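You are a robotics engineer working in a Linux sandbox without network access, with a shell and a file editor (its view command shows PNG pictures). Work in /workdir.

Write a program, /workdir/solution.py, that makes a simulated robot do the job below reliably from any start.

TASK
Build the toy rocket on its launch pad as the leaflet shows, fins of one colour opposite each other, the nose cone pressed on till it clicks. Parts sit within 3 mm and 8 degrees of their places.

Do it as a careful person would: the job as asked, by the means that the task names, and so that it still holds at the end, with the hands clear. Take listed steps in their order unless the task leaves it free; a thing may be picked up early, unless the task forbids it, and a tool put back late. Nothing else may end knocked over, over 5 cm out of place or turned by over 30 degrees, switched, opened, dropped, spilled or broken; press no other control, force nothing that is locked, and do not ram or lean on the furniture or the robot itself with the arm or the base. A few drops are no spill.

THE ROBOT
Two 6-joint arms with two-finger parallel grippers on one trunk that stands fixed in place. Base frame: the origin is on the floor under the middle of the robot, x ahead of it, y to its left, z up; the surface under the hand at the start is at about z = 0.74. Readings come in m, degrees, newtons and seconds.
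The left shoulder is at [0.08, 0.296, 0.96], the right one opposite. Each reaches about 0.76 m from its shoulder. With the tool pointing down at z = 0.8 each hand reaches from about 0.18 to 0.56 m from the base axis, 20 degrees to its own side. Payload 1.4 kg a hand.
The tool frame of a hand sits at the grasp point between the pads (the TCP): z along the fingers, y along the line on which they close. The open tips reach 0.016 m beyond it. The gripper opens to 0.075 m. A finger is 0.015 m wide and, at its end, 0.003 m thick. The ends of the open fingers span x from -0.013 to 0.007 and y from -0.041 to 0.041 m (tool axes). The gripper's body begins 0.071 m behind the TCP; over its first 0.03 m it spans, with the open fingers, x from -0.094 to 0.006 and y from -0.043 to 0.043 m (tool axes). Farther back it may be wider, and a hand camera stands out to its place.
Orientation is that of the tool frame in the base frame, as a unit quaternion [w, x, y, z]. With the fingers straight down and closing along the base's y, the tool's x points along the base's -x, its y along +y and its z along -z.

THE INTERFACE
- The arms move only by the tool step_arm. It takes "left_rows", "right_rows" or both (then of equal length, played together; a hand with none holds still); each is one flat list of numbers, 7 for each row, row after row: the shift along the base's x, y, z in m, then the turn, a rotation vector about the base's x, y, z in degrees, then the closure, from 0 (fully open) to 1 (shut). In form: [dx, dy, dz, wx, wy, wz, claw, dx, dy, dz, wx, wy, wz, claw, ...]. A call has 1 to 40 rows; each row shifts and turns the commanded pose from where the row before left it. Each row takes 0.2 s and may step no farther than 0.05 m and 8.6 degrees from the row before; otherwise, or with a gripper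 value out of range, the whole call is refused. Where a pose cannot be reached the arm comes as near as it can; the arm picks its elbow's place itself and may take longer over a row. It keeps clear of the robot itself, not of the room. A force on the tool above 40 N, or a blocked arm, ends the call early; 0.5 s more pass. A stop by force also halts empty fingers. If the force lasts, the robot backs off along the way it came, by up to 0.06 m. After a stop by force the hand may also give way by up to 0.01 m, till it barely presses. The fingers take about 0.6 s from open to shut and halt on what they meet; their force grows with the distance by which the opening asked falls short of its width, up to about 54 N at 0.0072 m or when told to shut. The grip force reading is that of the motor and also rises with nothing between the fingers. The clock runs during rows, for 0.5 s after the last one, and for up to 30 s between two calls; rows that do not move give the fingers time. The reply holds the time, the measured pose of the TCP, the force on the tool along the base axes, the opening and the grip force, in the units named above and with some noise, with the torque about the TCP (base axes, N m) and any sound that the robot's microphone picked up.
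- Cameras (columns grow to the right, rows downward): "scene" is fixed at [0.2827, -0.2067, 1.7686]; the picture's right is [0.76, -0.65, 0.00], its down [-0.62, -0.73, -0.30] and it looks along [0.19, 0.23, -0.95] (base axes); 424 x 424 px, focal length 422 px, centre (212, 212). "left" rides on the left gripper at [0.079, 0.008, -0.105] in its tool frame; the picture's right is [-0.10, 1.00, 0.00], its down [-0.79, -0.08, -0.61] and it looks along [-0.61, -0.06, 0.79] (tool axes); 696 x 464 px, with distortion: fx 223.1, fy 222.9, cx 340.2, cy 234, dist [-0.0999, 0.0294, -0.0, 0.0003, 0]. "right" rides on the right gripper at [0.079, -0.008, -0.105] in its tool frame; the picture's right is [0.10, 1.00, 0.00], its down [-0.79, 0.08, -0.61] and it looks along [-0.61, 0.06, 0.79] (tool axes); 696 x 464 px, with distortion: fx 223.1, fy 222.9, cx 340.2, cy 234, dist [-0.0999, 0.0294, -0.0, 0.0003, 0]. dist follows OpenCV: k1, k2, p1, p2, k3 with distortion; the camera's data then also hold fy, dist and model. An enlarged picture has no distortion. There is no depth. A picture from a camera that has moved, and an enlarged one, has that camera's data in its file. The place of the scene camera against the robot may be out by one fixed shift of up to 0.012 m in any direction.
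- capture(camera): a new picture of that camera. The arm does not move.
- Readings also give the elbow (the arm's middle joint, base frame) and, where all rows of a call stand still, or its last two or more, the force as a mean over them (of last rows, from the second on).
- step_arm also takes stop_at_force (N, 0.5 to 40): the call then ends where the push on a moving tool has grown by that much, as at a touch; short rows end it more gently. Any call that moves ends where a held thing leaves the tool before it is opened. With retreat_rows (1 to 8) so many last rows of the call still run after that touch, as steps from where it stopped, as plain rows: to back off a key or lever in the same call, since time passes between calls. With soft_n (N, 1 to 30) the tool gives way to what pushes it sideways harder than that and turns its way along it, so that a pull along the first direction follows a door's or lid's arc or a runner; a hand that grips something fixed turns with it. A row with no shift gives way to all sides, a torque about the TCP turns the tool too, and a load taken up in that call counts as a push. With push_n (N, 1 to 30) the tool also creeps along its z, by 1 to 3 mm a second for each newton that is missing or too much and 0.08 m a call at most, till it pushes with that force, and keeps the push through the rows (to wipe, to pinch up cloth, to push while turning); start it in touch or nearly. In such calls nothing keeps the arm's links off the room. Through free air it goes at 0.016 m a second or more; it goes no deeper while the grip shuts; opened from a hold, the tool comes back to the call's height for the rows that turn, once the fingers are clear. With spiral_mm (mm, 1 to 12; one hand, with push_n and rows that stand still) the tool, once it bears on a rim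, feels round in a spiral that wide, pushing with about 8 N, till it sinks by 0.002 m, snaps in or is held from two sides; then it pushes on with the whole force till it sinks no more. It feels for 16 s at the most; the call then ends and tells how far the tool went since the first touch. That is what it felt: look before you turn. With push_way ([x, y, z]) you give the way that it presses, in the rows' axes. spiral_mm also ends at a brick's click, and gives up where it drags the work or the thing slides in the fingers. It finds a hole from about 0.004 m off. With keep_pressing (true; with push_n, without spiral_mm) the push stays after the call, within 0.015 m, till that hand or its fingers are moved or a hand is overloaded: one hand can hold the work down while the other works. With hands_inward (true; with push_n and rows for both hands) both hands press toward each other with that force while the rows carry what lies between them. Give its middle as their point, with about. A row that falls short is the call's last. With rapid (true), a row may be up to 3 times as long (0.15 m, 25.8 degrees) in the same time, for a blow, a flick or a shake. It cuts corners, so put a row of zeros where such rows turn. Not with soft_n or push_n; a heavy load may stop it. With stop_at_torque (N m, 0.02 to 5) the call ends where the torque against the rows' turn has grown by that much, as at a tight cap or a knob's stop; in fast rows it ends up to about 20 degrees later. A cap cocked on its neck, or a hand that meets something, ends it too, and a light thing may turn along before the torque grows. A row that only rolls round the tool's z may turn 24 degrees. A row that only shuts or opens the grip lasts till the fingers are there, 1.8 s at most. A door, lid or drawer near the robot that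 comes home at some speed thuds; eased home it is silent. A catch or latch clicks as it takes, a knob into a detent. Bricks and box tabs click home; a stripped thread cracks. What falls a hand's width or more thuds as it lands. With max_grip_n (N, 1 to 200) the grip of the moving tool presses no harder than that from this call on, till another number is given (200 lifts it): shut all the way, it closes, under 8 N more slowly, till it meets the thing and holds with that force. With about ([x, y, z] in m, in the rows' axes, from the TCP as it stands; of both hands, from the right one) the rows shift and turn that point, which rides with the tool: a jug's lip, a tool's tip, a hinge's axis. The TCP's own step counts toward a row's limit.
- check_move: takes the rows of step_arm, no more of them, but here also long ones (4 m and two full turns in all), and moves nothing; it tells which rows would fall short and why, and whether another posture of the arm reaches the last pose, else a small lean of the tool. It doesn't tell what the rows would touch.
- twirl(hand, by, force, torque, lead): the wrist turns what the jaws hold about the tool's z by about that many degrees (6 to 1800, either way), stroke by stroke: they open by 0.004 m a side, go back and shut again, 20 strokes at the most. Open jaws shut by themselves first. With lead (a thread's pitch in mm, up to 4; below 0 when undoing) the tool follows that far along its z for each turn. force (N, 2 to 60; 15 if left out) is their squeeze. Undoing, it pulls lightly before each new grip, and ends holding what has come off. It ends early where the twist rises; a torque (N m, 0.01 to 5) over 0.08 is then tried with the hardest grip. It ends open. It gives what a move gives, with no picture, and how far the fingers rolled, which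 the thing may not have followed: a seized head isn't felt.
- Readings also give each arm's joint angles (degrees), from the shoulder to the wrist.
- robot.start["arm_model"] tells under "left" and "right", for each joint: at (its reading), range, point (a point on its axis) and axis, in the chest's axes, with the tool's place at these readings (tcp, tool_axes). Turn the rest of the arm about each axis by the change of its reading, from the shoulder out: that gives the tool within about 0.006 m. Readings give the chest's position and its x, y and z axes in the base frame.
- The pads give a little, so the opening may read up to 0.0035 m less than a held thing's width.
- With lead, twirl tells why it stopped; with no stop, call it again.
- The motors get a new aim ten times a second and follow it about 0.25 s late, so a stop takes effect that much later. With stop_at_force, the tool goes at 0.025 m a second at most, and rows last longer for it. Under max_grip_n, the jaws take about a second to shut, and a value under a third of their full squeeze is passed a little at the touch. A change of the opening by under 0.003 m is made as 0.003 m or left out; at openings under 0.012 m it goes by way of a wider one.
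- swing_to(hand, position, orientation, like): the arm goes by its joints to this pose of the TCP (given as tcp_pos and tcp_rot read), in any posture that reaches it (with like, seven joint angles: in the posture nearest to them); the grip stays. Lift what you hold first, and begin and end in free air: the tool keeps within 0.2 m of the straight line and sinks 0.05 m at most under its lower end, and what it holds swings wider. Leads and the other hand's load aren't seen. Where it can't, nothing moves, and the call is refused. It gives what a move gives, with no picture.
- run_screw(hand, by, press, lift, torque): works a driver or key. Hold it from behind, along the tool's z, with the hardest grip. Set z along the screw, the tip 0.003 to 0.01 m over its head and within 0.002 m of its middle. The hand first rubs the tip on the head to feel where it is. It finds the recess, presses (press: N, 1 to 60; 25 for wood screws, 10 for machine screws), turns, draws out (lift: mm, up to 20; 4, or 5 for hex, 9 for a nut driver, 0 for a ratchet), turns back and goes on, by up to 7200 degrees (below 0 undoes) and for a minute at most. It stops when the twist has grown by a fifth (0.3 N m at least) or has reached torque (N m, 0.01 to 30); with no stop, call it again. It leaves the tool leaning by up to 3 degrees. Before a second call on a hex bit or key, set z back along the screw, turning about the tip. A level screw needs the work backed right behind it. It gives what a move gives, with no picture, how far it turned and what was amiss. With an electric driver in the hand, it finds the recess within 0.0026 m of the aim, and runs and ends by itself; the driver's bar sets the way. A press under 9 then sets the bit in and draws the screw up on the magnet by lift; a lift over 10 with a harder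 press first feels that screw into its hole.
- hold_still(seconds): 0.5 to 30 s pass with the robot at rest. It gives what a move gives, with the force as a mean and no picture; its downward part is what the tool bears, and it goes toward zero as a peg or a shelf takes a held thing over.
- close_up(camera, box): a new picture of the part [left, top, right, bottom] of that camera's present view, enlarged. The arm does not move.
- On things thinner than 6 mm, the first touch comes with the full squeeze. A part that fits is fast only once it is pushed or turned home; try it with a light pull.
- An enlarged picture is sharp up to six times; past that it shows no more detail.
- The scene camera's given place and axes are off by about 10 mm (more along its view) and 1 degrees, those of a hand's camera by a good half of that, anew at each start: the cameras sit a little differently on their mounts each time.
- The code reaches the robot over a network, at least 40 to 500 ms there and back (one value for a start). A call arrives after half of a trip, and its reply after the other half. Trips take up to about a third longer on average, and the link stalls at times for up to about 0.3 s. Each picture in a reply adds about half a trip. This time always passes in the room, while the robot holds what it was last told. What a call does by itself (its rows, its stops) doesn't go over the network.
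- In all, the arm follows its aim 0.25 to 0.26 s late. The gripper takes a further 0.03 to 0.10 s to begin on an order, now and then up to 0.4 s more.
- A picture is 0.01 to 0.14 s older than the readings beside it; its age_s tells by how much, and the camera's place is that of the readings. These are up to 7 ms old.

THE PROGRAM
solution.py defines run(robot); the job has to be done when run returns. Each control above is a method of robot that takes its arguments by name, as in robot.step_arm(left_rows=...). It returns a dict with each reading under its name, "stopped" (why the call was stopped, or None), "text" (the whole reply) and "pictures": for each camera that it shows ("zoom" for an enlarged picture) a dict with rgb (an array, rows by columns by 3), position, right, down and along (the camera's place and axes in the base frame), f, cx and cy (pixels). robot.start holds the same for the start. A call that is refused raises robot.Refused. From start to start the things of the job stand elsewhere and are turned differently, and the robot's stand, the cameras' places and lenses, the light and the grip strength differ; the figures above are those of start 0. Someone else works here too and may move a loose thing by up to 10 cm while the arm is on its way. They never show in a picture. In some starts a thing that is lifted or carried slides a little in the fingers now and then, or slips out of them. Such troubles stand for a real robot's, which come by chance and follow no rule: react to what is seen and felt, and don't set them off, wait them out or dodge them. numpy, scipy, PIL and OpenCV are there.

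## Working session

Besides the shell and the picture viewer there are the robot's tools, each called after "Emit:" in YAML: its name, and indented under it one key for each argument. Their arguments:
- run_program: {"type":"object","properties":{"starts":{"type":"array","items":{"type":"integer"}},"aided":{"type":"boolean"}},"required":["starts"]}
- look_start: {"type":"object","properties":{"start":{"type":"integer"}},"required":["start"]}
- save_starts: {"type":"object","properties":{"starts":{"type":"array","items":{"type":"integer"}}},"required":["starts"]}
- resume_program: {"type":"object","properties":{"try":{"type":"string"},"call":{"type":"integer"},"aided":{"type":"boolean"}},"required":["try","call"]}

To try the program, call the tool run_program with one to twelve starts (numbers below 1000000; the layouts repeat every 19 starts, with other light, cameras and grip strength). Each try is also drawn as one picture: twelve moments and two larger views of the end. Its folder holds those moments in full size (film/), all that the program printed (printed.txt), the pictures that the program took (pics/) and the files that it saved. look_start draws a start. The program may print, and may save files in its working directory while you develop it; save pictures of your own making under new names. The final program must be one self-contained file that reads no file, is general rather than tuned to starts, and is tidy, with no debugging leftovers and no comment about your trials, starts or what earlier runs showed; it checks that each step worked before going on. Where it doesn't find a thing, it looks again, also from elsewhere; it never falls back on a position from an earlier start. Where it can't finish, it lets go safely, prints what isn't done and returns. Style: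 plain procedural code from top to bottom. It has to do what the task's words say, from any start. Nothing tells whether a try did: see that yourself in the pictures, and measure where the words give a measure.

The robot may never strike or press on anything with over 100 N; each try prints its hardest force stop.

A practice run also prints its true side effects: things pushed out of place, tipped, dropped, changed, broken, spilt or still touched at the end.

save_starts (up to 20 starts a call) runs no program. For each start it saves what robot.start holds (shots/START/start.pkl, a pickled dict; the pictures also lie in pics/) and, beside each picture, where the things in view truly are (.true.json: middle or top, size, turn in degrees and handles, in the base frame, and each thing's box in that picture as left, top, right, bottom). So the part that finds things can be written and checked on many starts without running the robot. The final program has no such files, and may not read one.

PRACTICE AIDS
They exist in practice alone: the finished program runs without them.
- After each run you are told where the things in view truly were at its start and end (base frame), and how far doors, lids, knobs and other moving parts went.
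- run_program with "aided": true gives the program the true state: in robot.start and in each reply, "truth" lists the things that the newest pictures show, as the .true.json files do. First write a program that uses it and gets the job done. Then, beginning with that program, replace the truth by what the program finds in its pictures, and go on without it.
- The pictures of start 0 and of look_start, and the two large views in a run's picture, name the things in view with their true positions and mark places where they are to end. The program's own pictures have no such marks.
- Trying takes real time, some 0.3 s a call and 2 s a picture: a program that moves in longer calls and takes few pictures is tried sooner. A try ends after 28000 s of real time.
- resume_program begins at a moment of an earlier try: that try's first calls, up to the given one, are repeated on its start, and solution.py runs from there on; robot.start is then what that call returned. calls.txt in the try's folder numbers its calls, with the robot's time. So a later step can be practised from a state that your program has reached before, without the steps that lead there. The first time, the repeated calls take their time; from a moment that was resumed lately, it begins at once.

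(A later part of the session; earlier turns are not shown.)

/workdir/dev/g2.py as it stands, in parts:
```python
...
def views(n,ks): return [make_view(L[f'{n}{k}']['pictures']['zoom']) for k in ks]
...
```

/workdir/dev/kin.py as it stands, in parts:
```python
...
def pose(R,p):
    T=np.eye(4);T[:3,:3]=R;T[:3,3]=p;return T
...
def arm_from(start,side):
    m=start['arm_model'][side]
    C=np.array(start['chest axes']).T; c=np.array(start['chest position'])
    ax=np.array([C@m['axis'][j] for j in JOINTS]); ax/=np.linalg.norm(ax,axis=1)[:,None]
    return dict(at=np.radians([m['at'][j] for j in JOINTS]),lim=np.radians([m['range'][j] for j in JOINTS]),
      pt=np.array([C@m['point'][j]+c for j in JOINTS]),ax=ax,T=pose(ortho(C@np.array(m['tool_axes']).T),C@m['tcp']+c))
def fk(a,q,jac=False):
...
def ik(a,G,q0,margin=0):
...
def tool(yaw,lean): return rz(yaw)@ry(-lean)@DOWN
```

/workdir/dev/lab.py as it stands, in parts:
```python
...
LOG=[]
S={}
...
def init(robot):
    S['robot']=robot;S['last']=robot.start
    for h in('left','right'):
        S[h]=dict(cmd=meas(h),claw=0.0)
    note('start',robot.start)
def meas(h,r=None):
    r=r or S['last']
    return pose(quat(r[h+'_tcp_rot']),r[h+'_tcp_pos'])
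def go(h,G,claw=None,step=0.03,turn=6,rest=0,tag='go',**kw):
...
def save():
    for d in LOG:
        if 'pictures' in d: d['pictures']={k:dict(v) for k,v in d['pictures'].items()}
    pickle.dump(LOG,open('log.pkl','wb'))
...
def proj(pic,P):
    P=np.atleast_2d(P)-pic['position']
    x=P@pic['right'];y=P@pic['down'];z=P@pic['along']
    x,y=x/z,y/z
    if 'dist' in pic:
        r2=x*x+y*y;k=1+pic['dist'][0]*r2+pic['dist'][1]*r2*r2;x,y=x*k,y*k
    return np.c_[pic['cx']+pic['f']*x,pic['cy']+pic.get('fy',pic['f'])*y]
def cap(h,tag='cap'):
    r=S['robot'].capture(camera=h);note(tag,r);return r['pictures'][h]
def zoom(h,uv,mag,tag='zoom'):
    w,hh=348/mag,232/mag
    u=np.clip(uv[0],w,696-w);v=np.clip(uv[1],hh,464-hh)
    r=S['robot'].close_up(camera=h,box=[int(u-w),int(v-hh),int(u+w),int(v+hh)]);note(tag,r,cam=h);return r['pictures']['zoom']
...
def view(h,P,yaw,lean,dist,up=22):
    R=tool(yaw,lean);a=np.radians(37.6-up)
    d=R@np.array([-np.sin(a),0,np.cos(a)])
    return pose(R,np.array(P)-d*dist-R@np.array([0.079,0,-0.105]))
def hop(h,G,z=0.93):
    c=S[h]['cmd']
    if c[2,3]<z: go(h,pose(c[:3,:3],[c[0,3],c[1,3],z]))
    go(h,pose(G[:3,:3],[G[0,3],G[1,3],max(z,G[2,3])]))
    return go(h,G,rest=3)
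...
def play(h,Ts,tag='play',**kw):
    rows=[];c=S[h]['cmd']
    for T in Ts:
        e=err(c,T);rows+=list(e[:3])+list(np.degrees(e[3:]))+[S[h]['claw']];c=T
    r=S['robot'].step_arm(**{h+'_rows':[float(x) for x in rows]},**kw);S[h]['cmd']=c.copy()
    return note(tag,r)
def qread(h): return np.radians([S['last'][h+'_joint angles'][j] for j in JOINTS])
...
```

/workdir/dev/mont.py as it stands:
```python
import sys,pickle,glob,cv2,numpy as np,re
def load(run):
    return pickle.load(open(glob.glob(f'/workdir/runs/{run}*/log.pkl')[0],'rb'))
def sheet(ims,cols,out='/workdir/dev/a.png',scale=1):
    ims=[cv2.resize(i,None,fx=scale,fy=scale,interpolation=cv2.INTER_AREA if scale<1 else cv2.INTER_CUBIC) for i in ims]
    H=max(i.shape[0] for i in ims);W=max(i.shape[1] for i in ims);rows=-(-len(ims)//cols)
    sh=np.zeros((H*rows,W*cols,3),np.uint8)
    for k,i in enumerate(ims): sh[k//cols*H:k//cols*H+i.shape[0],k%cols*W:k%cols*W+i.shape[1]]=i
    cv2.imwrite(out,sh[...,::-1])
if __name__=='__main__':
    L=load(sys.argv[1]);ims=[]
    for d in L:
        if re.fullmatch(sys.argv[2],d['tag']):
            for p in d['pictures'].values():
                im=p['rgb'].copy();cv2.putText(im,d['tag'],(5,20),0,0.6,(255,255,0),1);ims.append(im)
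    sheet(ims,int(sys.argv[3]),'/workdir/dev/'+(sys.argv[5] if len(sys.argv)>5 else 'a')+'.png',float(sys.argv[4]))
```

View /workdir/dev/a.png

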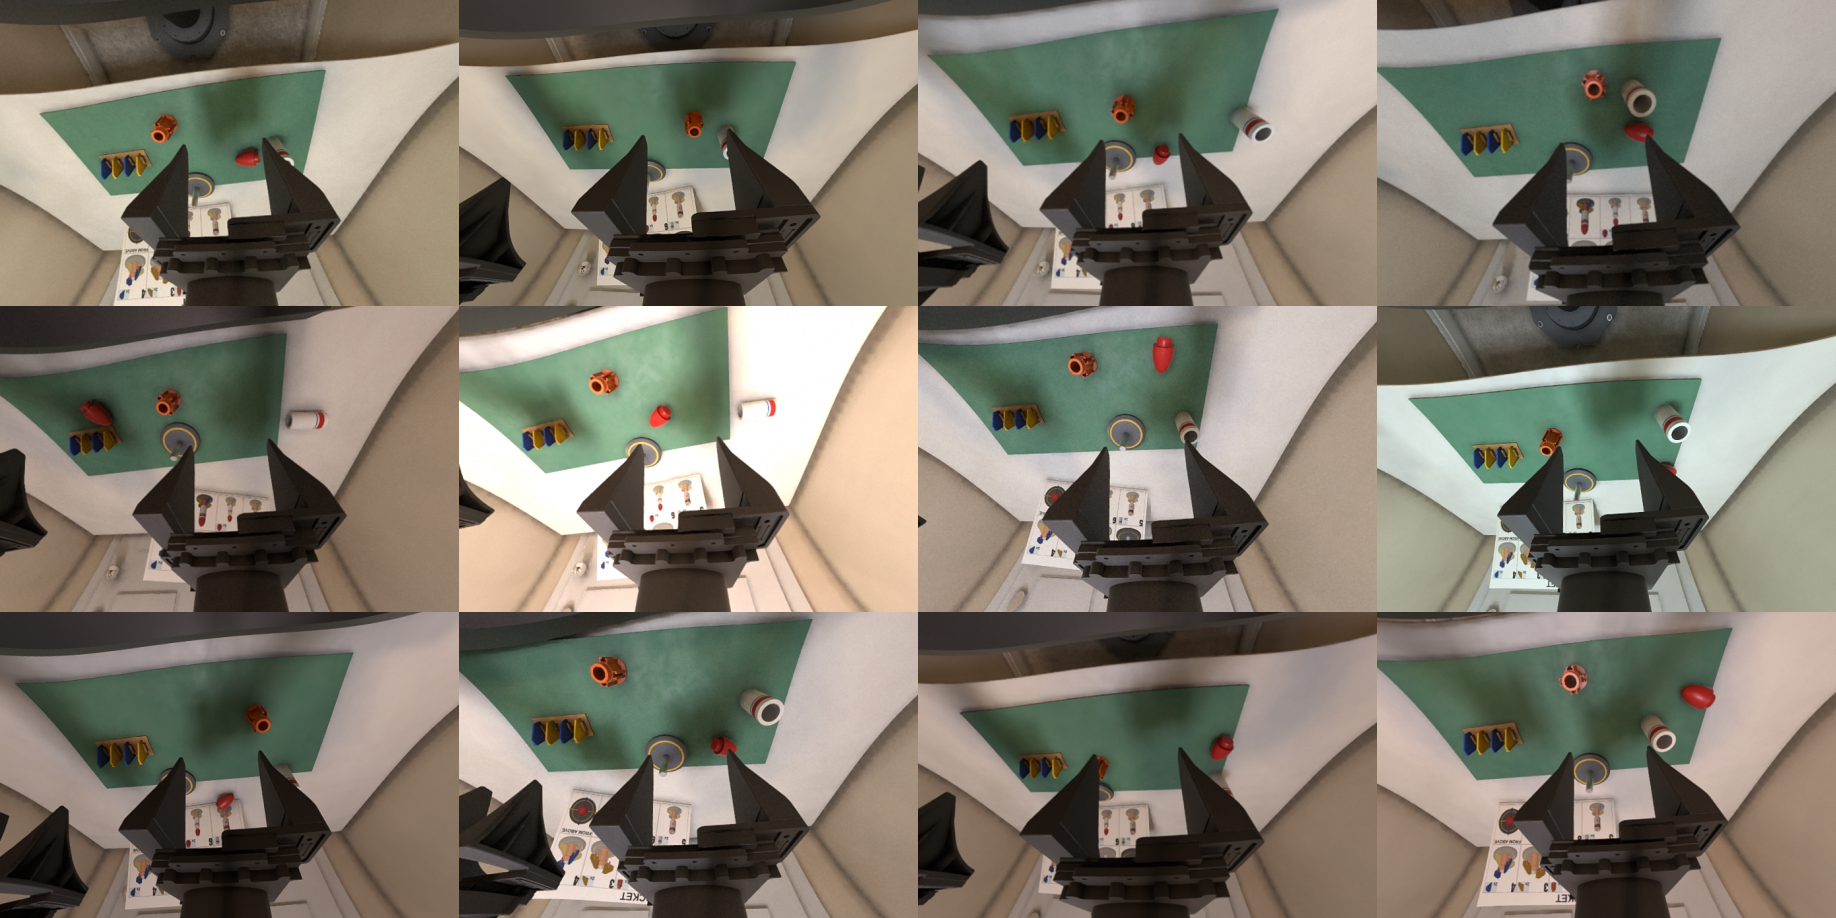

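```bash
cd /workdir; cat > dev/e5.py <<'E'
def run(robot):
    init(robot);rng=np.random.default_rng(int(abs(robot.start['left_tcp_pos'][0])*1e4))
    A={h:arm_from(robot.start,h) for h in('left','right')};th={}
    def learn(r):
        for t in r.get('truth') or []: th.setdefault(t['name'],t)
    learn(robot.start);sg={'left':1,'right':-1}
    def jgo(h,G):
        q0=ik(A[h],S[h]['cmd'],qread(h))[0];q1=ik(A[h],G,q0)[0];n=int(np.abs(q1-q0).max()/np.radians(3.5))+2
        Ts=[fk(A[h],q0+(q1-q0)*k/n) for k in range(1,n+1)]+[G]*3
        for i in range(0,len(Ts),40):play(h,Ts[i:i+40])
    park={h:pose(tool(0,15),[0.27,sg[h]*0.42,1.02]) for h in sg}
    for h in sg:jgo(h,park[h])
    for h in sg:
        jgo(h,pose(tool(-sg[h]*25,18),[0.27,sg[h]*0.17,1.03]));cap(h,'survey'+h);learn(S['last']);zoom(h,[348,232],1,'wide'+h)
        zoom(h,[342,225],3.5,'open'+h);go(h,S[h]['cmd'],claw=0.6,rest=4);zoom(h,[342,225],3.5,'half'+h);go(h,S[h]['cmd'],claw=0,rest=2)
        r=S['last']
        for name in('fin hub','launch pad','rocket body tube','nose cone','fin holder'):
            if name not in th:continue
            P=np.array(th[name]['centre'])
            if (name=='fin holder')!=(h=='right') and name not in('fin hub','launch pad'):continue
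            for i in range(NV if name=='fin hub' else 2):
                for t in range(300):
                    az=np.degrees(np.arctan2(P[1]-sg[h]*.3,P[0]-.06));dist=rng.uniform(.19,.3)
                    G=view(h,P,az+rng.uniform(-55,55),rng.uniform(0,45),dist,rng.uniform(12,28))
                    q,e=ik(A[h],G,A[h]['at'],np.radians(6))
                    if e<1e-4 and G[2,3]>0.875 and G[0,3]<0.53 and G[0,3]>0.16 and (G@[.079,0,-.105,1])[2]>.9:break
                else: continue
                hop(h,G,0.93)
                pic=dict(robot.start['pictures'][h]);T=meas(h)@inv0[h] if 0 else None
                T0=meas(h,robot.start);T=meas(h)@np.linalg.inv(T0)
                for k in('right','down','along'):pic[k]=T[:3,:3]@pic[k]
                pic['position']=T[:3,:3]@pic['position']+T[:3,3]
                size={'launch pad':.2,'fin holder':.18,'rocket body tube':.16}.get(name,.13)
                zoom(h,proj(pic,P)[0],min(6,464*dist/size/223),name);LOG[-1]['state']={k:v for k,v in S['last'].items() if k!='pictures'}
        hop(h,S[h]['cmd'],0.95);jgo(h,park[h])
    LOG[0]['things']=th;LOG[0]['arm_model']=robot.start['arm_model']
    save()
E
(cat dev/kin.py dev/lab.py dev/e5.py; echo NV=16) > solution.py
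```

```text
(no output)
```

Emit:
run_program:
  starts: [0,9,17,6]
  aided: true

```text
start 0: the program ran to its end; ended at 215 s after 184 calls; force stops 0; side effects: none; picture: runs/007_start0/film.png
truly, at the start (base frame, m): launch pad middle [0.506, 0.139, 0.791], turned -101.0 degrees; fin hub middle [0.334, 0.049, 0.782], turned 176.0 degrees; yellow rocket fin middle [0.432, -0.074, 0.775], turned 178.0 degrees; blue rocket fin middle [0.431, -0.11, 0.775], turned 178.0 degrees; yellow rocket fin middle [0.43, -0.146, 0.775], turned 178.0 degrees; blue rocket fin middle [0.428, -0.182, 0.775], turned 178.0 degrees; rocket body tube middle [0.505, 0.363, 0.796], turned -22.0 degrees; nose cone middle [0.331, 0.306, 0.769], turned -128.0 degrees; green project board middle [0.426, 0.062, 0.744], turned -92.0 degrees; fin holder middle [0.429, -0.128, 0.756], turned -92.0 degrees
truly, at the end (base frame, m): launch pad middle [0.506, 0.139, 0.791], turned -101.0 degrees; fin hub middle [0.334, 0.049, 0.782], turned 176.0 degrees; yellow rocket fin middle [0.432, -0.074, 0.775], turned 178.0 degrees; blue rocket fin middle [0.431, -0.11, 0.775], turned 178.0 degrees; yellow rocket fin middle [0.43, -0.146, 0.775], turned 178.0 degrees; blue rocket fin middle [0.428, -0.182, 0.775], turned 178.0 degrees; rocket body tube middle [0.505, 0.363, 0.796], turned -22.0 degrees; nose cone middle [0.331, 0.306, 0.769], turned -128.0 degrees; fin holder middle [0.429, -0.128, 0.756], turned -92.0 degrees

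start 9: the program ran to its end; ended at 275 s after 186 calls; force stops 0; side effects: none; picture: runs/007_start9/film.png
truly, at the start (base frame, m): launch pad middle [0.488, 0.15, 0.791], turned 74.0 degrees; fin hub middle [0.273, 0.14, 0.782], turned 32.0 degrees; yellow rocket fin middle [0.359, -0.047, 0.775], turned 180.0 degrees; blue rocket fin middle [0.359, -0.083, 0.775], turned 180.0 degrees; yellow rocket fin middle [0.359, -0.119, 0.775], turned 180.0 degrees; blue rocket fin middle [0.359, -0.155, 0.775], turned 180.0 degrees; rocket body tube middle [0.413, 0.491, 0.761], turned -3.0 degrees; nose cone middle [0.382, 0.233, 0.769], turned -55.0 degrees; fin holder middle [0.357, -0.101, 0.756], turned -90.0 degrees; green project board middle [0.347, 0.089, 0.744], turned -90.0 degrees
truly, at the end (base frame, m): launch pad middle [0.488, 0.15, 0.791], turned 74.0 degrees; fin hub middle [0.273, 0.14, 0.782], turned 32.0 degrees; yellow rocket fin middle [0.359, -0.047, 0.775], turned 180.0 degrees; blue rocket fin middle [0.359, -0.083, 0.775], turned 180.0 degrees; yellow rocket fin middle [0.359, -0.119, 0.775], turned 180.0 degrees; blue rocket fin middle [0.359, -0.155, 0.775], turned 180.0 degrees; rocket body tube middle [0.413, 0.491, 0.761], turned -3.0 degrees; nose cone middle [0.382, 0.233, 0.769], turned -55.0 degrees; fin holder middle [0.357, -0.101, 0.756], turned -90.0 degrees

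start 17: the program ran to its end; ended at 223 s after 184 calls; force stops 0; side effects: none; picture: runs/007_start17/film.png
truly, at the start (base frame, m): launch pad middle [0.559, -0.117, 0.791], turned 5.0 degrees; fin hub middle [0.429, -0.073, 0.782], turned 145.0 degrees; yellow rocket fin middle [0.416, -0.193, 0.775], turned -179.0 degrees; blue rocket fin middle [0.416, -0.229, 0.775], turned -179.0 degrees; yellow rocket fin middle [0.417, -0.265, 0.775], turned -179.0 degrees; blue rocket fin middle [0.417, -0.301, 0.775], turned -179.0 degrees; rocket body tube middle [0.496, 0.257, 0.796], turned -40.0 degrees; nose cone middle [0.387, 0.238, 0.769], turned -67.0 degrees; fin holder middle [0.415, -0.247, 0.756], turned -89.0 degrees; green project board middle [0.402, -0.057, 0.744], turned -89.0 degrees
truly, at the end (base frame, m): launch pad middle [0.559, -0.117, 0.791], turned 5.0 degrees; fin hub middle [0.429, -0.073, 0.782], turned 145.0 degrees; yellow rocket fin middle [0.416, -0.193, 0.775], turned -179.0 degrees; blue rocket fin middle [0.416, -0.229, 0.775], turned -179.0 degrees; yellow rocket fin middle [0.417, -0.265, 0.775], turned -179.0 degrees; blue rocket fin middle [0.417, -0.301, 0.775], turned -179.0 degrees; rocket body tube middle [0.496, 0.257, 0.796], turned -40.0 degrees; nose cone middle [0.387, 0.238, 0.769], turned -67.0 degrees; fin holder middle [0.415, -0.247, 0.756], turned -89.0 degrees

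start 6: the program ran to its end; ended at 223 s after 179 calls; force stops 0; side effects: none; picture: runs/007_start6/film.png
truly, at the start (base frame, m): launch pad middle [0.513, 0.099, 0.791], turned -104.0 degrees; fin hub middle [0.325, 0.187, 0.782], turned -128.0 degrees; yellow rocket fin middle [0.415, -0.042, 0.775], turned 178.0 degrees; blue rocket fin middle [0.414, -0.078, 0.775], turned 178.0 degrees; yellow rocket fin middle [0.412, -0.114, 0.775], turned 178.0 degrees; blue rocket fin middle [0.411, -0.149, 0.775], turned 178.0 degrees; rocket body tube middle [0.349, 0.261, 0.796], turned 58.0 degrees; nose cone middle [0.44, 0.273, 0.769], turned -105.0 degrees; green project board middle [0.409, 0.095, 0.744], turned -92.0 degrees; fin holder middle [0.411, -0.095, 0.756], turned -92.0 degrees
truly, at the end (base frame, m): launch pad middle [0.513, 0.099, 0.791], turned -104.0 degrees; fin hub middle [0.325, 0.187, 0.782], turned -128.0 degrees; yellow rocket fin middle [0.415, -0.042, 0.775], turned 178.0 degrees; blue rocket fin middle [0.414, -0.078, 0.775], turned 178.0 degrees; yellow rocket fin middle [0.412, -0.114, 0.775], turned 178.0 degrees; blue rocket fin middle [0.411, -0.149, 0.775], turned 178.0 degrees; rocket body tube middle [0.349, 0.261, 0.796], turned 58.0 degrees; nose cone middle [0.44, 0.273, 0.769], turned -105.0 degrees
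```

```bash
cd /workdir; cd dev; python3 - <<'E'
from mont import *
ims=[]
for r in('007_start0','007_start9'):
    L=load(r)
    for t in ('wideleft','openleft','halfleft','openright'):
        d=[d for d in L if d['tag']==t][0];p=d['pictures']['zoom'];print(t,p['f'],p['cx'],p['cy'],p['rgb'].shape,list(d));ims.append(p['rgb'])
sheet(ims,4,scale=.7)
E
```

```text
wideleft 203.3 342.7 231.9 (460, 696, 3) ['stopped', 'text', '0.91 times; it has an f, cx and cy of its own', 'truth', 'pictures', 'tag', 'cmd', 'cam']
openleft 749.1 343.6 263.2 (460, 696, 3) ['stopped', 'text', '3.36 times; it has an f, cx and cy of its own', 'truth', 'pictures', 'tag', 'cmd', 'cam']
halfleft 749.1 343.6 263.2 (460, 696, 3) ['stopped', 'text', '3.36 times; it has an f, cx and cy of its own', 'truth', 'pictures', 'tag', 'cmd', 'cam']
openright 749.1 343.6 263.2 (460, 696, 3) ['stopped', 'text', '3.36 times; it has an f, cx and cy of its own', 'truth', 'pictures', 'tag', 'cmd', 'cam']
wideleft 203.3 342.7 231.9 (460, 696, 3) ['stopped', 'text', '0.91 times; it has an f, cx and cy of its own', 'truth', 'pictures', 'tag', 'cmd', 'cam']
openleft 749.1 343.6 263.2 (460, 696, 3) ['stopped', 'text', '3.36 times; it has an f, cx and cy of its own', 'truth', 'pictures', 'tag', 'cmd', 'cam']
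halfleft 749.1 343.6 263.2 (460, 696, 3) ['stopped', 'text', '3.36 times; it has an f, cx and cy of its own', 'truth', 'pictures', 'tag', 'cmd', 'cam']
openright 749.1 343.6 263.2 (460, 696, 3) ['stopped', 'text', '3.36 times; it has an f, cx and cy of its own', 'truth', 'pictures', 'tag', 'cmd', 'cam']
```

View /workdir/dev/a.png

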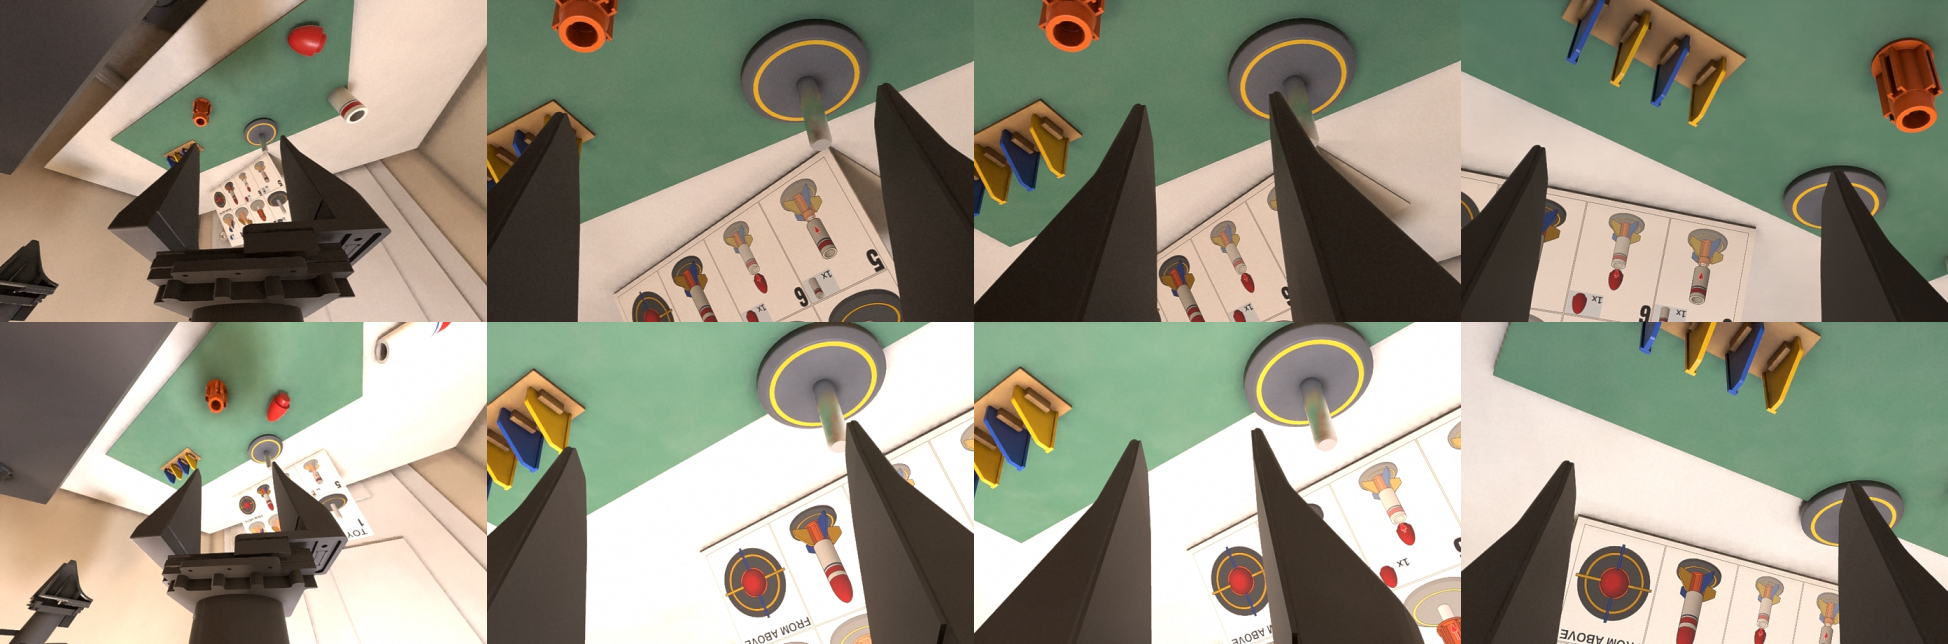

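```bash
cd /workdir/dev; cat > p0_base.py <<'E'
import cv2
import numpy as np
from scipy.spatial import ConvexHull
from scipy.spatial.transform import Rotation

MM = 0.001
DEG = np.pi / 180
UP = np.array([0.0, 0.0, 1.0])


# ---------------------------------------------------------------- poses

def unit(v):
    v = np.asarray(v, float)
    return v / np.maximum(np.linalg.norm(v, axis=-1, keepdims=True), 1e-12)


def size(v):
    return float(np.linalg.norm(v))


def turn(vector):
    """Rotation matrix of a rotation vector."""
    return cv2.Rodrigues(np.array(vector, float))[0]


def turn_vector(R):
    return Rotation.from_matrix(R).as_rotvec()


def rx(degrees):
    return turn([degrees * DEG, 0, 0])


def ry(degrees):
    return turn([0, degrees * DEG, 0])


def rz(degrees):
    return turn([0, 0, degrees * DEG])


def turn_onto(a, b):
    """The shortest rotation that takes direction a to direction b."""
    a, b = unit(a), unit(b)
    axis = np.cross(a, b)
    return turn(unit(axis) * np.arctan2(size(axis), a @ b))


def squared_up(M):
    u, _, v = np.linalg.svd(M)
    return u @ v


def pose(R=np.eye(3), p=(0, 0, 0)):
    T = np.eye(4)
    T[:3, :3], T[:3, 3] = R, p
    return T


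def inv(T):
    return pose(T[:3, :3].T, -T[:3, :3].T @ T[:3, 3])


def apply(T, points):
    return np.asarray(points, float) @ T[:3, :3].T + T[:3, 3]


def shifted(T, shift):
    return pose(T[:3, :3], T[:3, 3] + shift)


def turned(T, R, centre):
    return pose(R, centre - R @ centre) @ T


def gap(T, goal):
    """Shift and rotation vector that take pose T to the goal."""
    return np.r_[goal[:3, 3] - T[:3, 3], turn_vector(goal[:3, :3] @ T[:3, :3].T)]


def heading(v):
    return np.arctan2(v[1], v[0]) / DEG


def tilt(T):
    return np.arccos(np.clip(T[2, 2], -1, 1)) / DEG


def wrapped(angle, period=360):
    return (angle + period / 2) % period - period / 2


def ramp(x, lo, hi):
    return np.clip((x - lo) / (hi - lo), 0, 1)
E
cat > p1_vision.py <<'E'
from p0_base import *


# ---------------------------------------------------------------- shapes of the parts (mm)
# A shape is a set of convex solids and of points along its edges. An edge point holds its place,
# its direction, the paint that borders it and the side on which that paint lies.

def new_shape(paint, is_round=False):
    return dict(paint=paint, round=is_round, solids=[], corners=[], limbs=[], edges=[])


def add_solid(shape, corners):
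    corners = np.asarray(corners, float) * MM
    hull = ConvexHull(corners)
    shape["solids"].append(np.unique(np.round(hull.equations, 7), axis=0))
    shape["corners"].append(corners[hull.vertices])


def add_line(shape, a, b, spacing=1.6):
    a, b = np.array(a, float), np.array(b, float)
    count = max(2, round(size(b - a) / spacing))
    for s in np.arange(1, count + 1) / (count + 1):
        shape["edges"].append(((a + s * (b - a)) * MM, unit(b - a), shape["paint"], np.zeros(3)))


def add_circle(shape, r, z, paint=None, side=(0, 0), count=64):
    for a in np.arange(count) * 2 * np.pi / count:
        c, s = np.cos(a), np.sin(a)
        shape["edges"].append((np.array([r * c, r * s, z]) * MM, np.array([-s, c, 0]),
                               paint or shape["paint"], np.array([side[0] * c, side[0] * s, side[1]])))


def add_turned(shape, profile):
    """A convex solid of revolution from (radius, height) pairs."""
    a = np.arange(20) * np.pi / 10
    add_solid(shape, np.vstack([np.c_[r * np.cos(a), r * np.sin(a), z + 0 * a] for r, z in profile]))
    for (r0, z0), (r1, z1) in zip(profile, profile[1:]):
        count = max(1, round((z1 - z0) / 1.6))
        for s in (np.arange(count) + 0.5) / count:
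            shape["limbs"].append([(r0 + s * (r1 - r0)) * MM, (z0 + s * (z1 - z0)) * MM, (r1 - r0) / (z1 - z0)])


def block(xs, ys, zs):
    return np.array([[x, y, z] for x in xs for y in ys for z in zs], float)


def finished(shape):
    shape["points"], shape["ways"], shape["paints"], shape["sides"] = map(np.array, zip(*shape["edges"]))
    corners = np.vstack(shape["corners"])
    shape["middle"] = (corners.min(0) + corners.max(0)) / 2
    shape["reach"] = np.linalg.norm(corners - shape["middle"], axis=1).max()
    return shape


def hub_shape(rf=24, zf=3.5, rb=15.4, zs=50, rs=14.6, ri=8.9, ro=21.9, wi=4.4, wo=6.4, rl=19.8, wg=2.4, rk=16, H=66):
    shape = new_shape("orange")
    for r, lo, hi in ((rf, 0, zf), (rb, zf, zs), (rs, zs, H)):
        add_turned(shape, [(r, lo), (r, hi)])
    for r, z in ((rf - .1, 0.1), (rf - .1, zf - .1), (rs - .1, H - .1), (ri, H)):
        add_circle(shape, r, z)
    for quarter in range(4):
        R = rz(90 * quarter)
        add_solid(shape, block((12, rk), (-wi, wi), (zf, zs)) @ R.T)
        for s in (-1, 1):
            add_solid(shape, block((13, ro), (s * wi, s * wo), (zf, zs)) @ R.T)
            add_solid(shape, block((rl, ro), (s * wg, s * wo), (zf, zs)) @ R.T)
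            rail = [(15, wo), (ro, wo), (ro, wg), (rl, wg), (rl, wi), (rk, wi), (rk, 0)]
            for (x0, y0), (x1, y1) in zip(rail, rail[1:]):
                add_line(shape, R @ [x0, s * y0, zs], R @ [x1, s * y1, zs])
            for x, y in rail[1:3]:
                add_line(shape, R @ [x, s * y, zf], R @ [x, s * y, zs], 2.2)
    return finished(shape)


def fin_shape(paint, L=44, H=45, h1=16, l1=14, t=2, th=3, w=4):
    shape = new_shape(paint)
    blade = [(th, 0), (L, 0), (L, h1), (l1, H), (th, H)]
    add_solid(shape, [[x, y, z] for x, z in blade + [(1, 0), (1, H)] for y in (-t, t)])
    add_solid(shape, block((0, th), (-w, w), (0, H)))
    for s in (-1, 1):
        for (x0, z0), (x1, z1) in zip(blade, blade[1:]):
            add_line(shape, [x0, s * t, z0], [x1, s * t, z1], 1)
        for x in (0, th):
            add_line(shape, [x, s * w, 0], [x, s * w, H], 1)
        for z in (0, H):
            add_line(shape, [0, s * w, z], [th, s * w, z], 0.8)
            add_line(shape, [th, s * t, z], [th, s * w, z], 0.8)
    for x, half, z in [(0, w, 0), (0, w, H)] + [(x, t, z) for x, z in blade[1:4]]:
        add_line(shape, [x, -half, z], [x, half, z], 0.8)
    return finished(shape)


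def pad_shape(R=56, z1=7.5, z2=14, r2=49, rp=8.7, z3=82, rt=6.9, ra=42, rb=46, H=85):
    shape = new_shape("", True)
    add_turned(shape, [(R, 0), (R, z1), (r2, z2)])
    add_turned(shape, [(rp, z2), (rp, z3), (rt, H)])
    for r, z in ((R, 0), (R, z1), (rt, H), (rp, z3)):
        add_circle(shape, r, z, count=int(20 + r))
    add_circle(shape, ra, z2 + 0.2, "yellow", (1, 0), 90)
    add_circle(shape, rb, z2 + 0.2, "yellow", (-1, 0), 90)
    return finished(shape)


def tube_shape(r=21.5, ri=15, a=62, b=64.7, c=69, d=83, H=95):
    shape = new_shape("", True)
    add_turned(shape, [(r, 0), (r, H)])
    for z in (0, H):
        add_circle(shape, r, z)
        add_circle(shape, ri, z)
    for paint, lo, hi in (("blue", a, b), ("red", c, d)):
        add_circle(shape, r + 0.1, lo, paint, (0, 1))
        add_circle(shape, r + 0.1, hi, paint, (0, -1))
    shape["bands"] = [("red", c * MM, d * MM)]
    return finished(shape)


def cone_shape(rs=14.5, rc=13.8, zc=1, zs=12, r=21.5, H=66, pw=2, pr=2):
    shape = new_shape("red", True)
    add_turned(shape, [(rc, 0), (rs, zc), (rs, zs)])
    heights = np.sin(np.linspace(0, 1.5, 13))
    add_turned(shape, [(r * (1 - s ** pw) ** (1 / pr), zs + s * (H - zs)) for s in heights])
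    for radius, z in ((rc, 0), (r, zs)):
        add_circle(shape, radius, z)
    return finished(shape)


def holder_shape(a=70, b=28, t=4, x0=-11, x1=11, y0=2.4, y1=6.4, H=14):
    shape = new_shape("tan")
    boxes = [((-b, b), (-a, a), (0, t))]
    boxes += [((x0, x1), (y + s * y0, y + s * y1), (t, H)) for y in (-54, -18, 18, 54) for s in (-1, 1)]
    for xs, ys, zs in boxes:
        add_solid(shape, block(xs, ys, zs))
        for z in zs[zs[0] > 0:]:
            for x in xs:
                add_line(shape, [x, ys[0], z], [x, ys[1], z], 2.5)
            for y in ys:
                add_line(shape, [xs[0], y, z], [xs[1], y, z], 2.5)
    return finished(shape)


# ---------------------------------------------------------------- seeing a shape in a picture

PAINTS = {"orange": (6, 10, 25, 31, 0.38, 0.55), "red": (-22, -14, 7, 11, 0.38, 0.55),
          "yellow": (31, 37, 64, 74, 0.42, 0.58), "tan": (15, 21, 35, 41, 0.24, 0.34),
          "blue": (-175, -160, -115, -95, 0.22, 0.40), "green": (58, 75, 170, 185, 0.10, 0.20)}


def paint_share(rgb, paint):
    """From 0 to 1: how surely each pixel shows this paint."""
    hue, sat, val = np.moveaxis(cv2.cvtColor(rgb.astype(np.float32), cv2.COLOR_RGB2HSV), -1, 0)
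    if paint == "dark":
        return ramp(val, 100, 55) * ramp(sat, 0.6, 0.45)
    h0, h1, h2, h3, s0, s1 = PAINTS[paint]
    hue = (h1 + h2) / 2 + wrapped(hue - (h1 + h2) / 2)
    return ramp(hue, h0, h1) * ramp(hue, h3, h2) * ramp(sat, s0, s1) * ramp(sat * val, 6, 14)


def project(view, points):
    q = apply(inv(view["T"]), points)
    return q[..., :2] / np.maximum(q[..., 2:], 0.005) * view["f"] + view["c"]


def ray(view, uv):
    return view["T"][:3, :3] @ unit(np.r_[(np.asarray(uv) - view["c"]) / view["f"], 1])


def blocked(solids, eye, points, far=1.0, slack=8e-5):
    """Which of the rays from the eye to the points (or beyond) run into one of the solids."""
    hit = np.zeros(len(points), bool)
    for planes in solids:
        rate = (points - eye) @ planes[:, :3].T
        at = -(planes[:, :3] @ eye + planes[:, 3] + slack) / np.where(np.abs(rate) < 1e-12, 1e-12, rate)
        hit |= np.where(rate < 0, at, 0).max(1).clip(0) < np.where(rate >= 0, at, far).min(1).clip(None, far)
    return hit


def outline(shape, eye):
    """The shape's edge points, with those of its curved sides as seen from the eye."""
    points, ways, paints, sides = (shape[k] for k in ("points", "ways", "paints", "sides"))
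    if shape["limbs"]:
        r, z, slope = np.array(shape["limbs"] * 2).T
        cos = (r + slope * (eye[2] - z)) / max(size(eye[:2]), 1e-6)
        a = heading(eye) * DEG + np.arccos(np.clip(cos, -1, 1)) * np.repeat([-1, 1], len(r) // 2)
        r = r * (np.abs(cos) < 1)
        colour = np.full(len(r), shape["paint"], "U8")
        for paint, lo, hi in shape.get("bands", ()):
            colour[(z > lo) & (z < hi)] = paint
        points = np.vstack([points, np.c_[r * np.cos(a), r * np.sin(a), z]])
        ways = np.vstack([ways, unit(np.c_[slope * np.cos(a), slope * np.sin(a), np.ones(len(r))])])
        paints, sides = np.r_[paints, colour], np.vstack([sides, np.zeros((len(r), 3))])
    return points, ways, paints, sides


def seen_edges(view, shape, T, hiders=()):
    """The edge points that this view can see, each with the way out of its paint."""
    eye = apply(inv(T), view["T"][:3, 3])
    points, ways, paints, sides = outline(shape, eye)
    out = np.cross(ways, unit(points - eye))
    keep = ~blocked(shape["solids"], eye, points) & (np.linalg.norm(out, axis=1) > 0.2)
    for other, place in hiders:
        keep &= ~blocked(other["solids"], apply(inv(place), view["T"][:3, 3]), apply(inv(place) @ T, points))
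    points, ways, paints, sides, out = points[keep], ways[keep], paints[keep], sides[keep], unit(out[keep])
    ahead, behind = (blocked(shape["solids"], eye, points + s * out, 9, 0) for s in (7e-4, -7e-4))
    facing = np.sum(out * sides, axis=1)
    rim = (ahead != behind) & ~sides.any(axis=1)
    out[np.where(rim, ahead, facing > 0)] *= -1
    paints = np.where(rim | (np.abs(facing) > 0.15), paints, "")
    return dict(index=np.nonzero(keep)[0], points=points, out=out, paints=paints, rim=rim)


def in_picture(view, edges, T):
    """Pixel places of the edge points, and the pixel directions out of their paint."""
    uv = project(view, apply(T, edges["points"]))
    return uv, unit(project(view, apply(T, edges["points"] + 1e-4 * edges["out"])) - uv)


def find_edges(view, edges, T, span):
    """Looks across each edge for the real one: its offset in pixels and how sure it is."""
    uv, out = in_picture(view, edges, T)
    steps = np.arange(-span - 3, span + 4)
    strips = 0
    for along in (-1.5, 0, 1.5):
        grid = (uv[:, None] + out[:, None] * steps[:, None] + along * out[:, None, ::-1] * [-1, 1]).astype(np.float32)
        strips = strips + cv2.remap(view["rgb"], grid[..., 0], grid[..., 1], cv2.INTER_LINEAR,
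                                    borderMode=cv2.BORDER_REPLICATE) / 3
    slope = np.linalg.norm(strips[:, 2:] - strips[:, :-2], axis=2)[:, 1:-1]
    middle = slope[:, 1:-1]
    contrast = middle / (strips[:, 3:-3].mean(2) + 25)
    sure = (middle >= slope[:, 2:]) * (middle > slope[:, :-2]) * np.sqrt(ramp(contrast, 0.04, 0.3))
    for paint in set(edges["paints"]) - {""}:
        rows = edges["paints"] == paint
        share = paint_share(strips[rows], paint)
        sure[rows] *= ramp(np.maximum(share[:, :-6], share[:, 1:-5]) - share[:, 6:], 0.05, 0.5)
    best = (sure * np.exp(-(steps[3:-3] / (span + 1)) ** 2)).argmax(1)
    rows = np.arange(len(best))
    a, b, c = slope[rows, best], slope[rows, best + 1], slope[rows, best + 2]
    offset = best - span + np.clip(0.5 * (a - c) / np.minimum(a - 2 * b + c, -1e-6), -0.5, 0.5)
    inside = np.all((uv > 3) & (uv < np.array(view["rgb"].shape[1::-1]) - 4), axis=1)
    return offset, sure[rows, best] * inside, out


def fit(views, shape, start, spread, spans=(14, 10, 7, 5, 4, 3, 3), hiders=(), expected=None):
    """Moves the shape from its start pose till its edges lie on those in the views. The spread
    (metres, degrees) says how far off the expected pose may be. Gives the pose and the share
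    of the edges that were found."""
    T, expected = start, start if expected is None else expected
    trust = np.diag(np.repeat([1 / spread[0], 1 / (spread[1] * DEG)], 3)) ** 2
    for round_, span in enumerate(spans):
        if round_ in (0, len(spans) // 2, len(spans) - 1):
            sets = [seen_edges(view, shape, T, hiders) for view in views]
        centre = apply(T, shape["middle"])
        rates, offsets, weights, counts = [], [], [], []
        for view, edges in zip(views, sets):
            if not len(edges["points"]):
                continue
            offset, sure, out = find_edges(view, edges, T, span)
            points = apply(T, edges["points"])
            q = apply(inv(view["T"]), points)
            rate = np.c_[out, -np.sum(out * q[:, :2], axis=1) / q[:, 2]] * view["f"] / q[:, 2:] @ view["T"][:3, :3].T
            count = np.where(edges["paints"] != "", 1, np.where(edges["rim"], 0.7, 0.3))
            rates.append(np.c_[rate, np.cross(points - centre, rate)])
            offsets.append(offset)
            weights.append(sure * count ** (3 if span > 7 else 1))
            counts.append(count)
        if not rates:
            return T, 0.0
        J, offset, weight, count = map(np.concatenate, (rates, offsets, weights, counts))
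        pull = np.r_[apply(expected, shape["middle"]) - centre, gap(T, expected)[3:]]
        x = np.zeros(6)
        for _ in range(5):
            w = weight / (1 + ((offset - J @ x) / (0.35 * span)) ** 2) ** 2 / (0.6 * span) ** 2
            x = np.linalg.solve(J.T @ (J * w[:, None]) + trust, J.T @ (w * offset) + trust @ pull)
        T = shifted(turned(T, turn(x[3:]), centre), x[:3])
    found = np.sum(count * ramp(weight / count, 0.1, 0.5) * ramp(np.abs(offset - J @ x), 2, 1))
    return T, found / count.sum()


def slide_over(view, shape, T, limit, hiders=()):
    """Slides the shape across the view, by up to the limit (m), to where its paints match best."""
    edges = seen_edges(view, shape, T, hiders)
    if not np.any(edges["paints"] != ""):
        return 0.0, T
    eye, centre = view["T"][:3, 3], apply(T, shape["middle"])
    n = int(np.clip(limit * view["f"] / apply(inv(view["T"]), centre)[2] / 4, 2, 70))
    uv, out = in_picture(view, edges, T)
    total = np.zeros((2 * n + 1, 2 * n + 1), np.float32)
    for paint in set(edges["paints"]) - {""}:
        if paint not in view["maps"]:
            small = cv2.resize(paint_share(view["rgb"], paint), None, fx=0.25, fy=0.25, interpolation=cv2.INTER_AREA)
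            view["maps"][paint] = cv2.copyMakeBorder(cv2.GaussianBlur(small, (0, 0), 1), *[200] * 4, cv2.BORDER_CONSTANT)
        share, rows = view["maps"][paint], edges["paints"] == paint
        sides = [np.round((uv[rows] - 1.5) / 4 + s * out[rows]).astype(int) + 200 - n for s in (-1.3, 1.8)]
        for (u0, v0), (u1, v1) in zip(*np.clip(sides, 0, np.array(share.shape[::-1]) - 2 * n - 1)):
            total += (share[v0:v0 + 2 * n + 1, u0:u0 + 2 * n + 1] - share[v1:v1 + 2 * n + 1, u1:u1 + 2 * n + 1]).clip(0)
    v, u = np.mgrid[-n:n + 1, -n:n + 1]
    total *= (1 - 0.25 * (u * u + v * v) / n ** 2) / np.sum(edges["paints"] != "")
    best = total.argmax()
    way = ray(view, project(view, centre) + 4 * np.array([u.flat[best], v.flat[best]]))
    return float(total.flat[best]), shifted(T, eye + way * size(centre - eye) - centre)


def locate(view, shape, guesses, limit, spread, hiders=(), keep=3):
    """The best fit of the shape near any of the guessed poses."""
    eye, slid = view["T"][:3, 3], []
    for T in guesses:
        way = unit(apply(T, shape["middle"]) - eye)
        depths = (0,) if limit < 0.012 else (-0.5 * limit, 0, 0.5 * limit)
        slid.append(sorted((slide_over(view, shape, shifted(T, way * d), limit, hiders) for d in depths),
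                           key=lambda s: -s[0]))
    starts = [T for _, T in sorted((s for group in slid for s in group[:2]), key=lambda s: -s[0])[:keep]]
    return max((fit([view], shape, T, spread, hiders=hiders) for T in starts), key=lambda f: f[1])
E
cat > tv.py <<'E'
from p1_vision import *
from mont import *
np.set_printoptions(precision=2,suppress=True,linewidth=200)
def mkview(pic):
    return dict(raw=pic['rgb'],rgb=cv2.GaussianBlur(pic['rgb'].astype(np.float32),(0,0),0.8),maps={},f=pic['f'],c=np.array([pic['cx'],pic['cy']])-.5,T=pose(squared_up(np.c_[pic['right'],pic['down'],pic['along']]),pic['position']))
def draw(v,m,T,img=None,hiders=(),text=None):
    img=v['raw'].copy() if img is None else img
    e=seen_edges(v,m,T,hiders)
    if len(e['points']):
      uv,n=in_picture(v,e,T)
      for (x,y),p,r in zip(uv.clip(-99,999),e['paints'],e['rim']): cv2.circle(img,(int(x*16),int(y*16)),18,(255,255,255) if p else (255,0,255) if r else (0,255,255),-1,cv2.LINE_AA,4)
    if text: cv2.putText(img,text,(5,28),0,.9,(255,255,0),2)
    return img
SH={'fin hub':hub_shape(),'launch pad':pad_shape(),'rocket body tube':tube_shape(),'nose cone':cone_shape(),'fin holder':holder_shape()}
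def true_poses(t):
    m=SH[t['name']];c=np.array(t['centre'])
    if t['tilt']>45: Rs=[rz(y)@ry(t['tilt']) for y in range(0,360,15)]
    else: Rs=[rz(t['yaw']+(90 if t['name']=='fin holder' else 0))]
    return [pose(R,c-R@m['middle']) for R in Rs]
if __name__=='__main__':
    import time
    res=[]
    for run in sys.argv[1:]:
        L=load(run);th=L[0]['things'];t0=time.time();sc={}
        for d in L:
            if d['tag'] in SH:
                v=mkview(d['pictures']['zoom']);G=true_poses(th[d['tag']])
                T,s=locate(v,SH[d['tag']],G,0.035,(0.03,6))
                res.append(dict(run=run,name=d['tag'],pic=d['pictures']['zoom'],T=T,s=s,T0=G[0],h=d['cam'],state=d['state']));sc.setdefault(d['tag'],[]).append(s)
        print(run,time.time()-t0)
        for k in sc:print('  ',k,np.array(sc[k]))
    pickle.dump(res,open('fits.pkl','wb'))
E
python3 tv.py 007_start0 007_start9 007_start17 007_start6; python3 - <<'E'
from tv import *
R=pickle.load(open('fits.pkl','rb'));ims=[]
for n in SH:
    rs=sorted([r for r in R if r['name']==n],key=lambda r:r['s'])
    ims+=[draw(mkview(r['pic']),SH[n],r['T'],text='%.2f %s'%(r['s'],r['run'][4:])) for r in rs[:3]+rs[-1:]]
sheet(ims,4,scale=.66)
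E
```

```text
007_start0 3.82955265045166
   fin hub [0.85 0.85 0.81 0.8  0.84 0.87 0.82 0.81 0.8  0.81 0.89 0.77 0.87 0.82 0.84 0.83 0.93 0.83 0.8  0.82 0.9  0.86 0.88 0.88 0.91 0.89 0.92 0.88 0.89 0.81 0.85 0.83]
   launch pad [0.96 0.89 0.95 0.95]
   rocket body tube [0.78 0.79]
   nose cone [0.65 0.74]
   fin holder [0.67 0.7 ]
007_start9 4.006105184555054
   fin hub [0.89 0.81 0.83 0.87 0.71 0.81 0.84 0.88 0.89 0.83 0.82 0.84 0.85 0.78 0.81 0.8  0.88 0.95 0.85 0.75 0.92 0.86 0.9  0.8  0.9  0.82 0.83 0.81 0.8  0.82 0.91 0.87]
   launch pad [0.9  0.98 0.91 0.91]
   rocket body tube [0.72 0.74]
   nose cone [0.79 0.86]
   fin holder [0.52 0.42]
007_start17 3.8720128536224365
   fin hub [0.81 0.83 0.83 0.9  0.83 0.88 0.92 0.83 0.88 0.83 0.89 0.87 0.87 0.78 0.88 0.89 0.9  0.86 0.81 0.82 0.8  0.91 0.81 0.83 0.8  0.92 0.87 0.82 0.88 0.85 0.85 0.8 ]
   launch pad [0.91 0.9  0.92 0.91]
   rocket body tube [0.73 0.76]
   nose cone [0.63 0.73]
   fin holder [0.54 0.72]
007_start6 3.771604061126709
   fin hub [0.83 0.91 0.83 0.79 0.84 0.82 0.81 0.9  0.81 0.8  0.88 0.78 0.78 0.8  0.76 0.74 0.85 0.91 0.8  0.91 0.87 0.83 0.89 0.83 0.92 0.85 0.86 0.81 0.91 0.88 0.88 0.93]
   launch pad [0.91 0.95 0.94 0.94]
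   rocket body tube [0.81 0.15]
   nose cone [0.76 0.74]
   fin holder [0.56 0.64]
```

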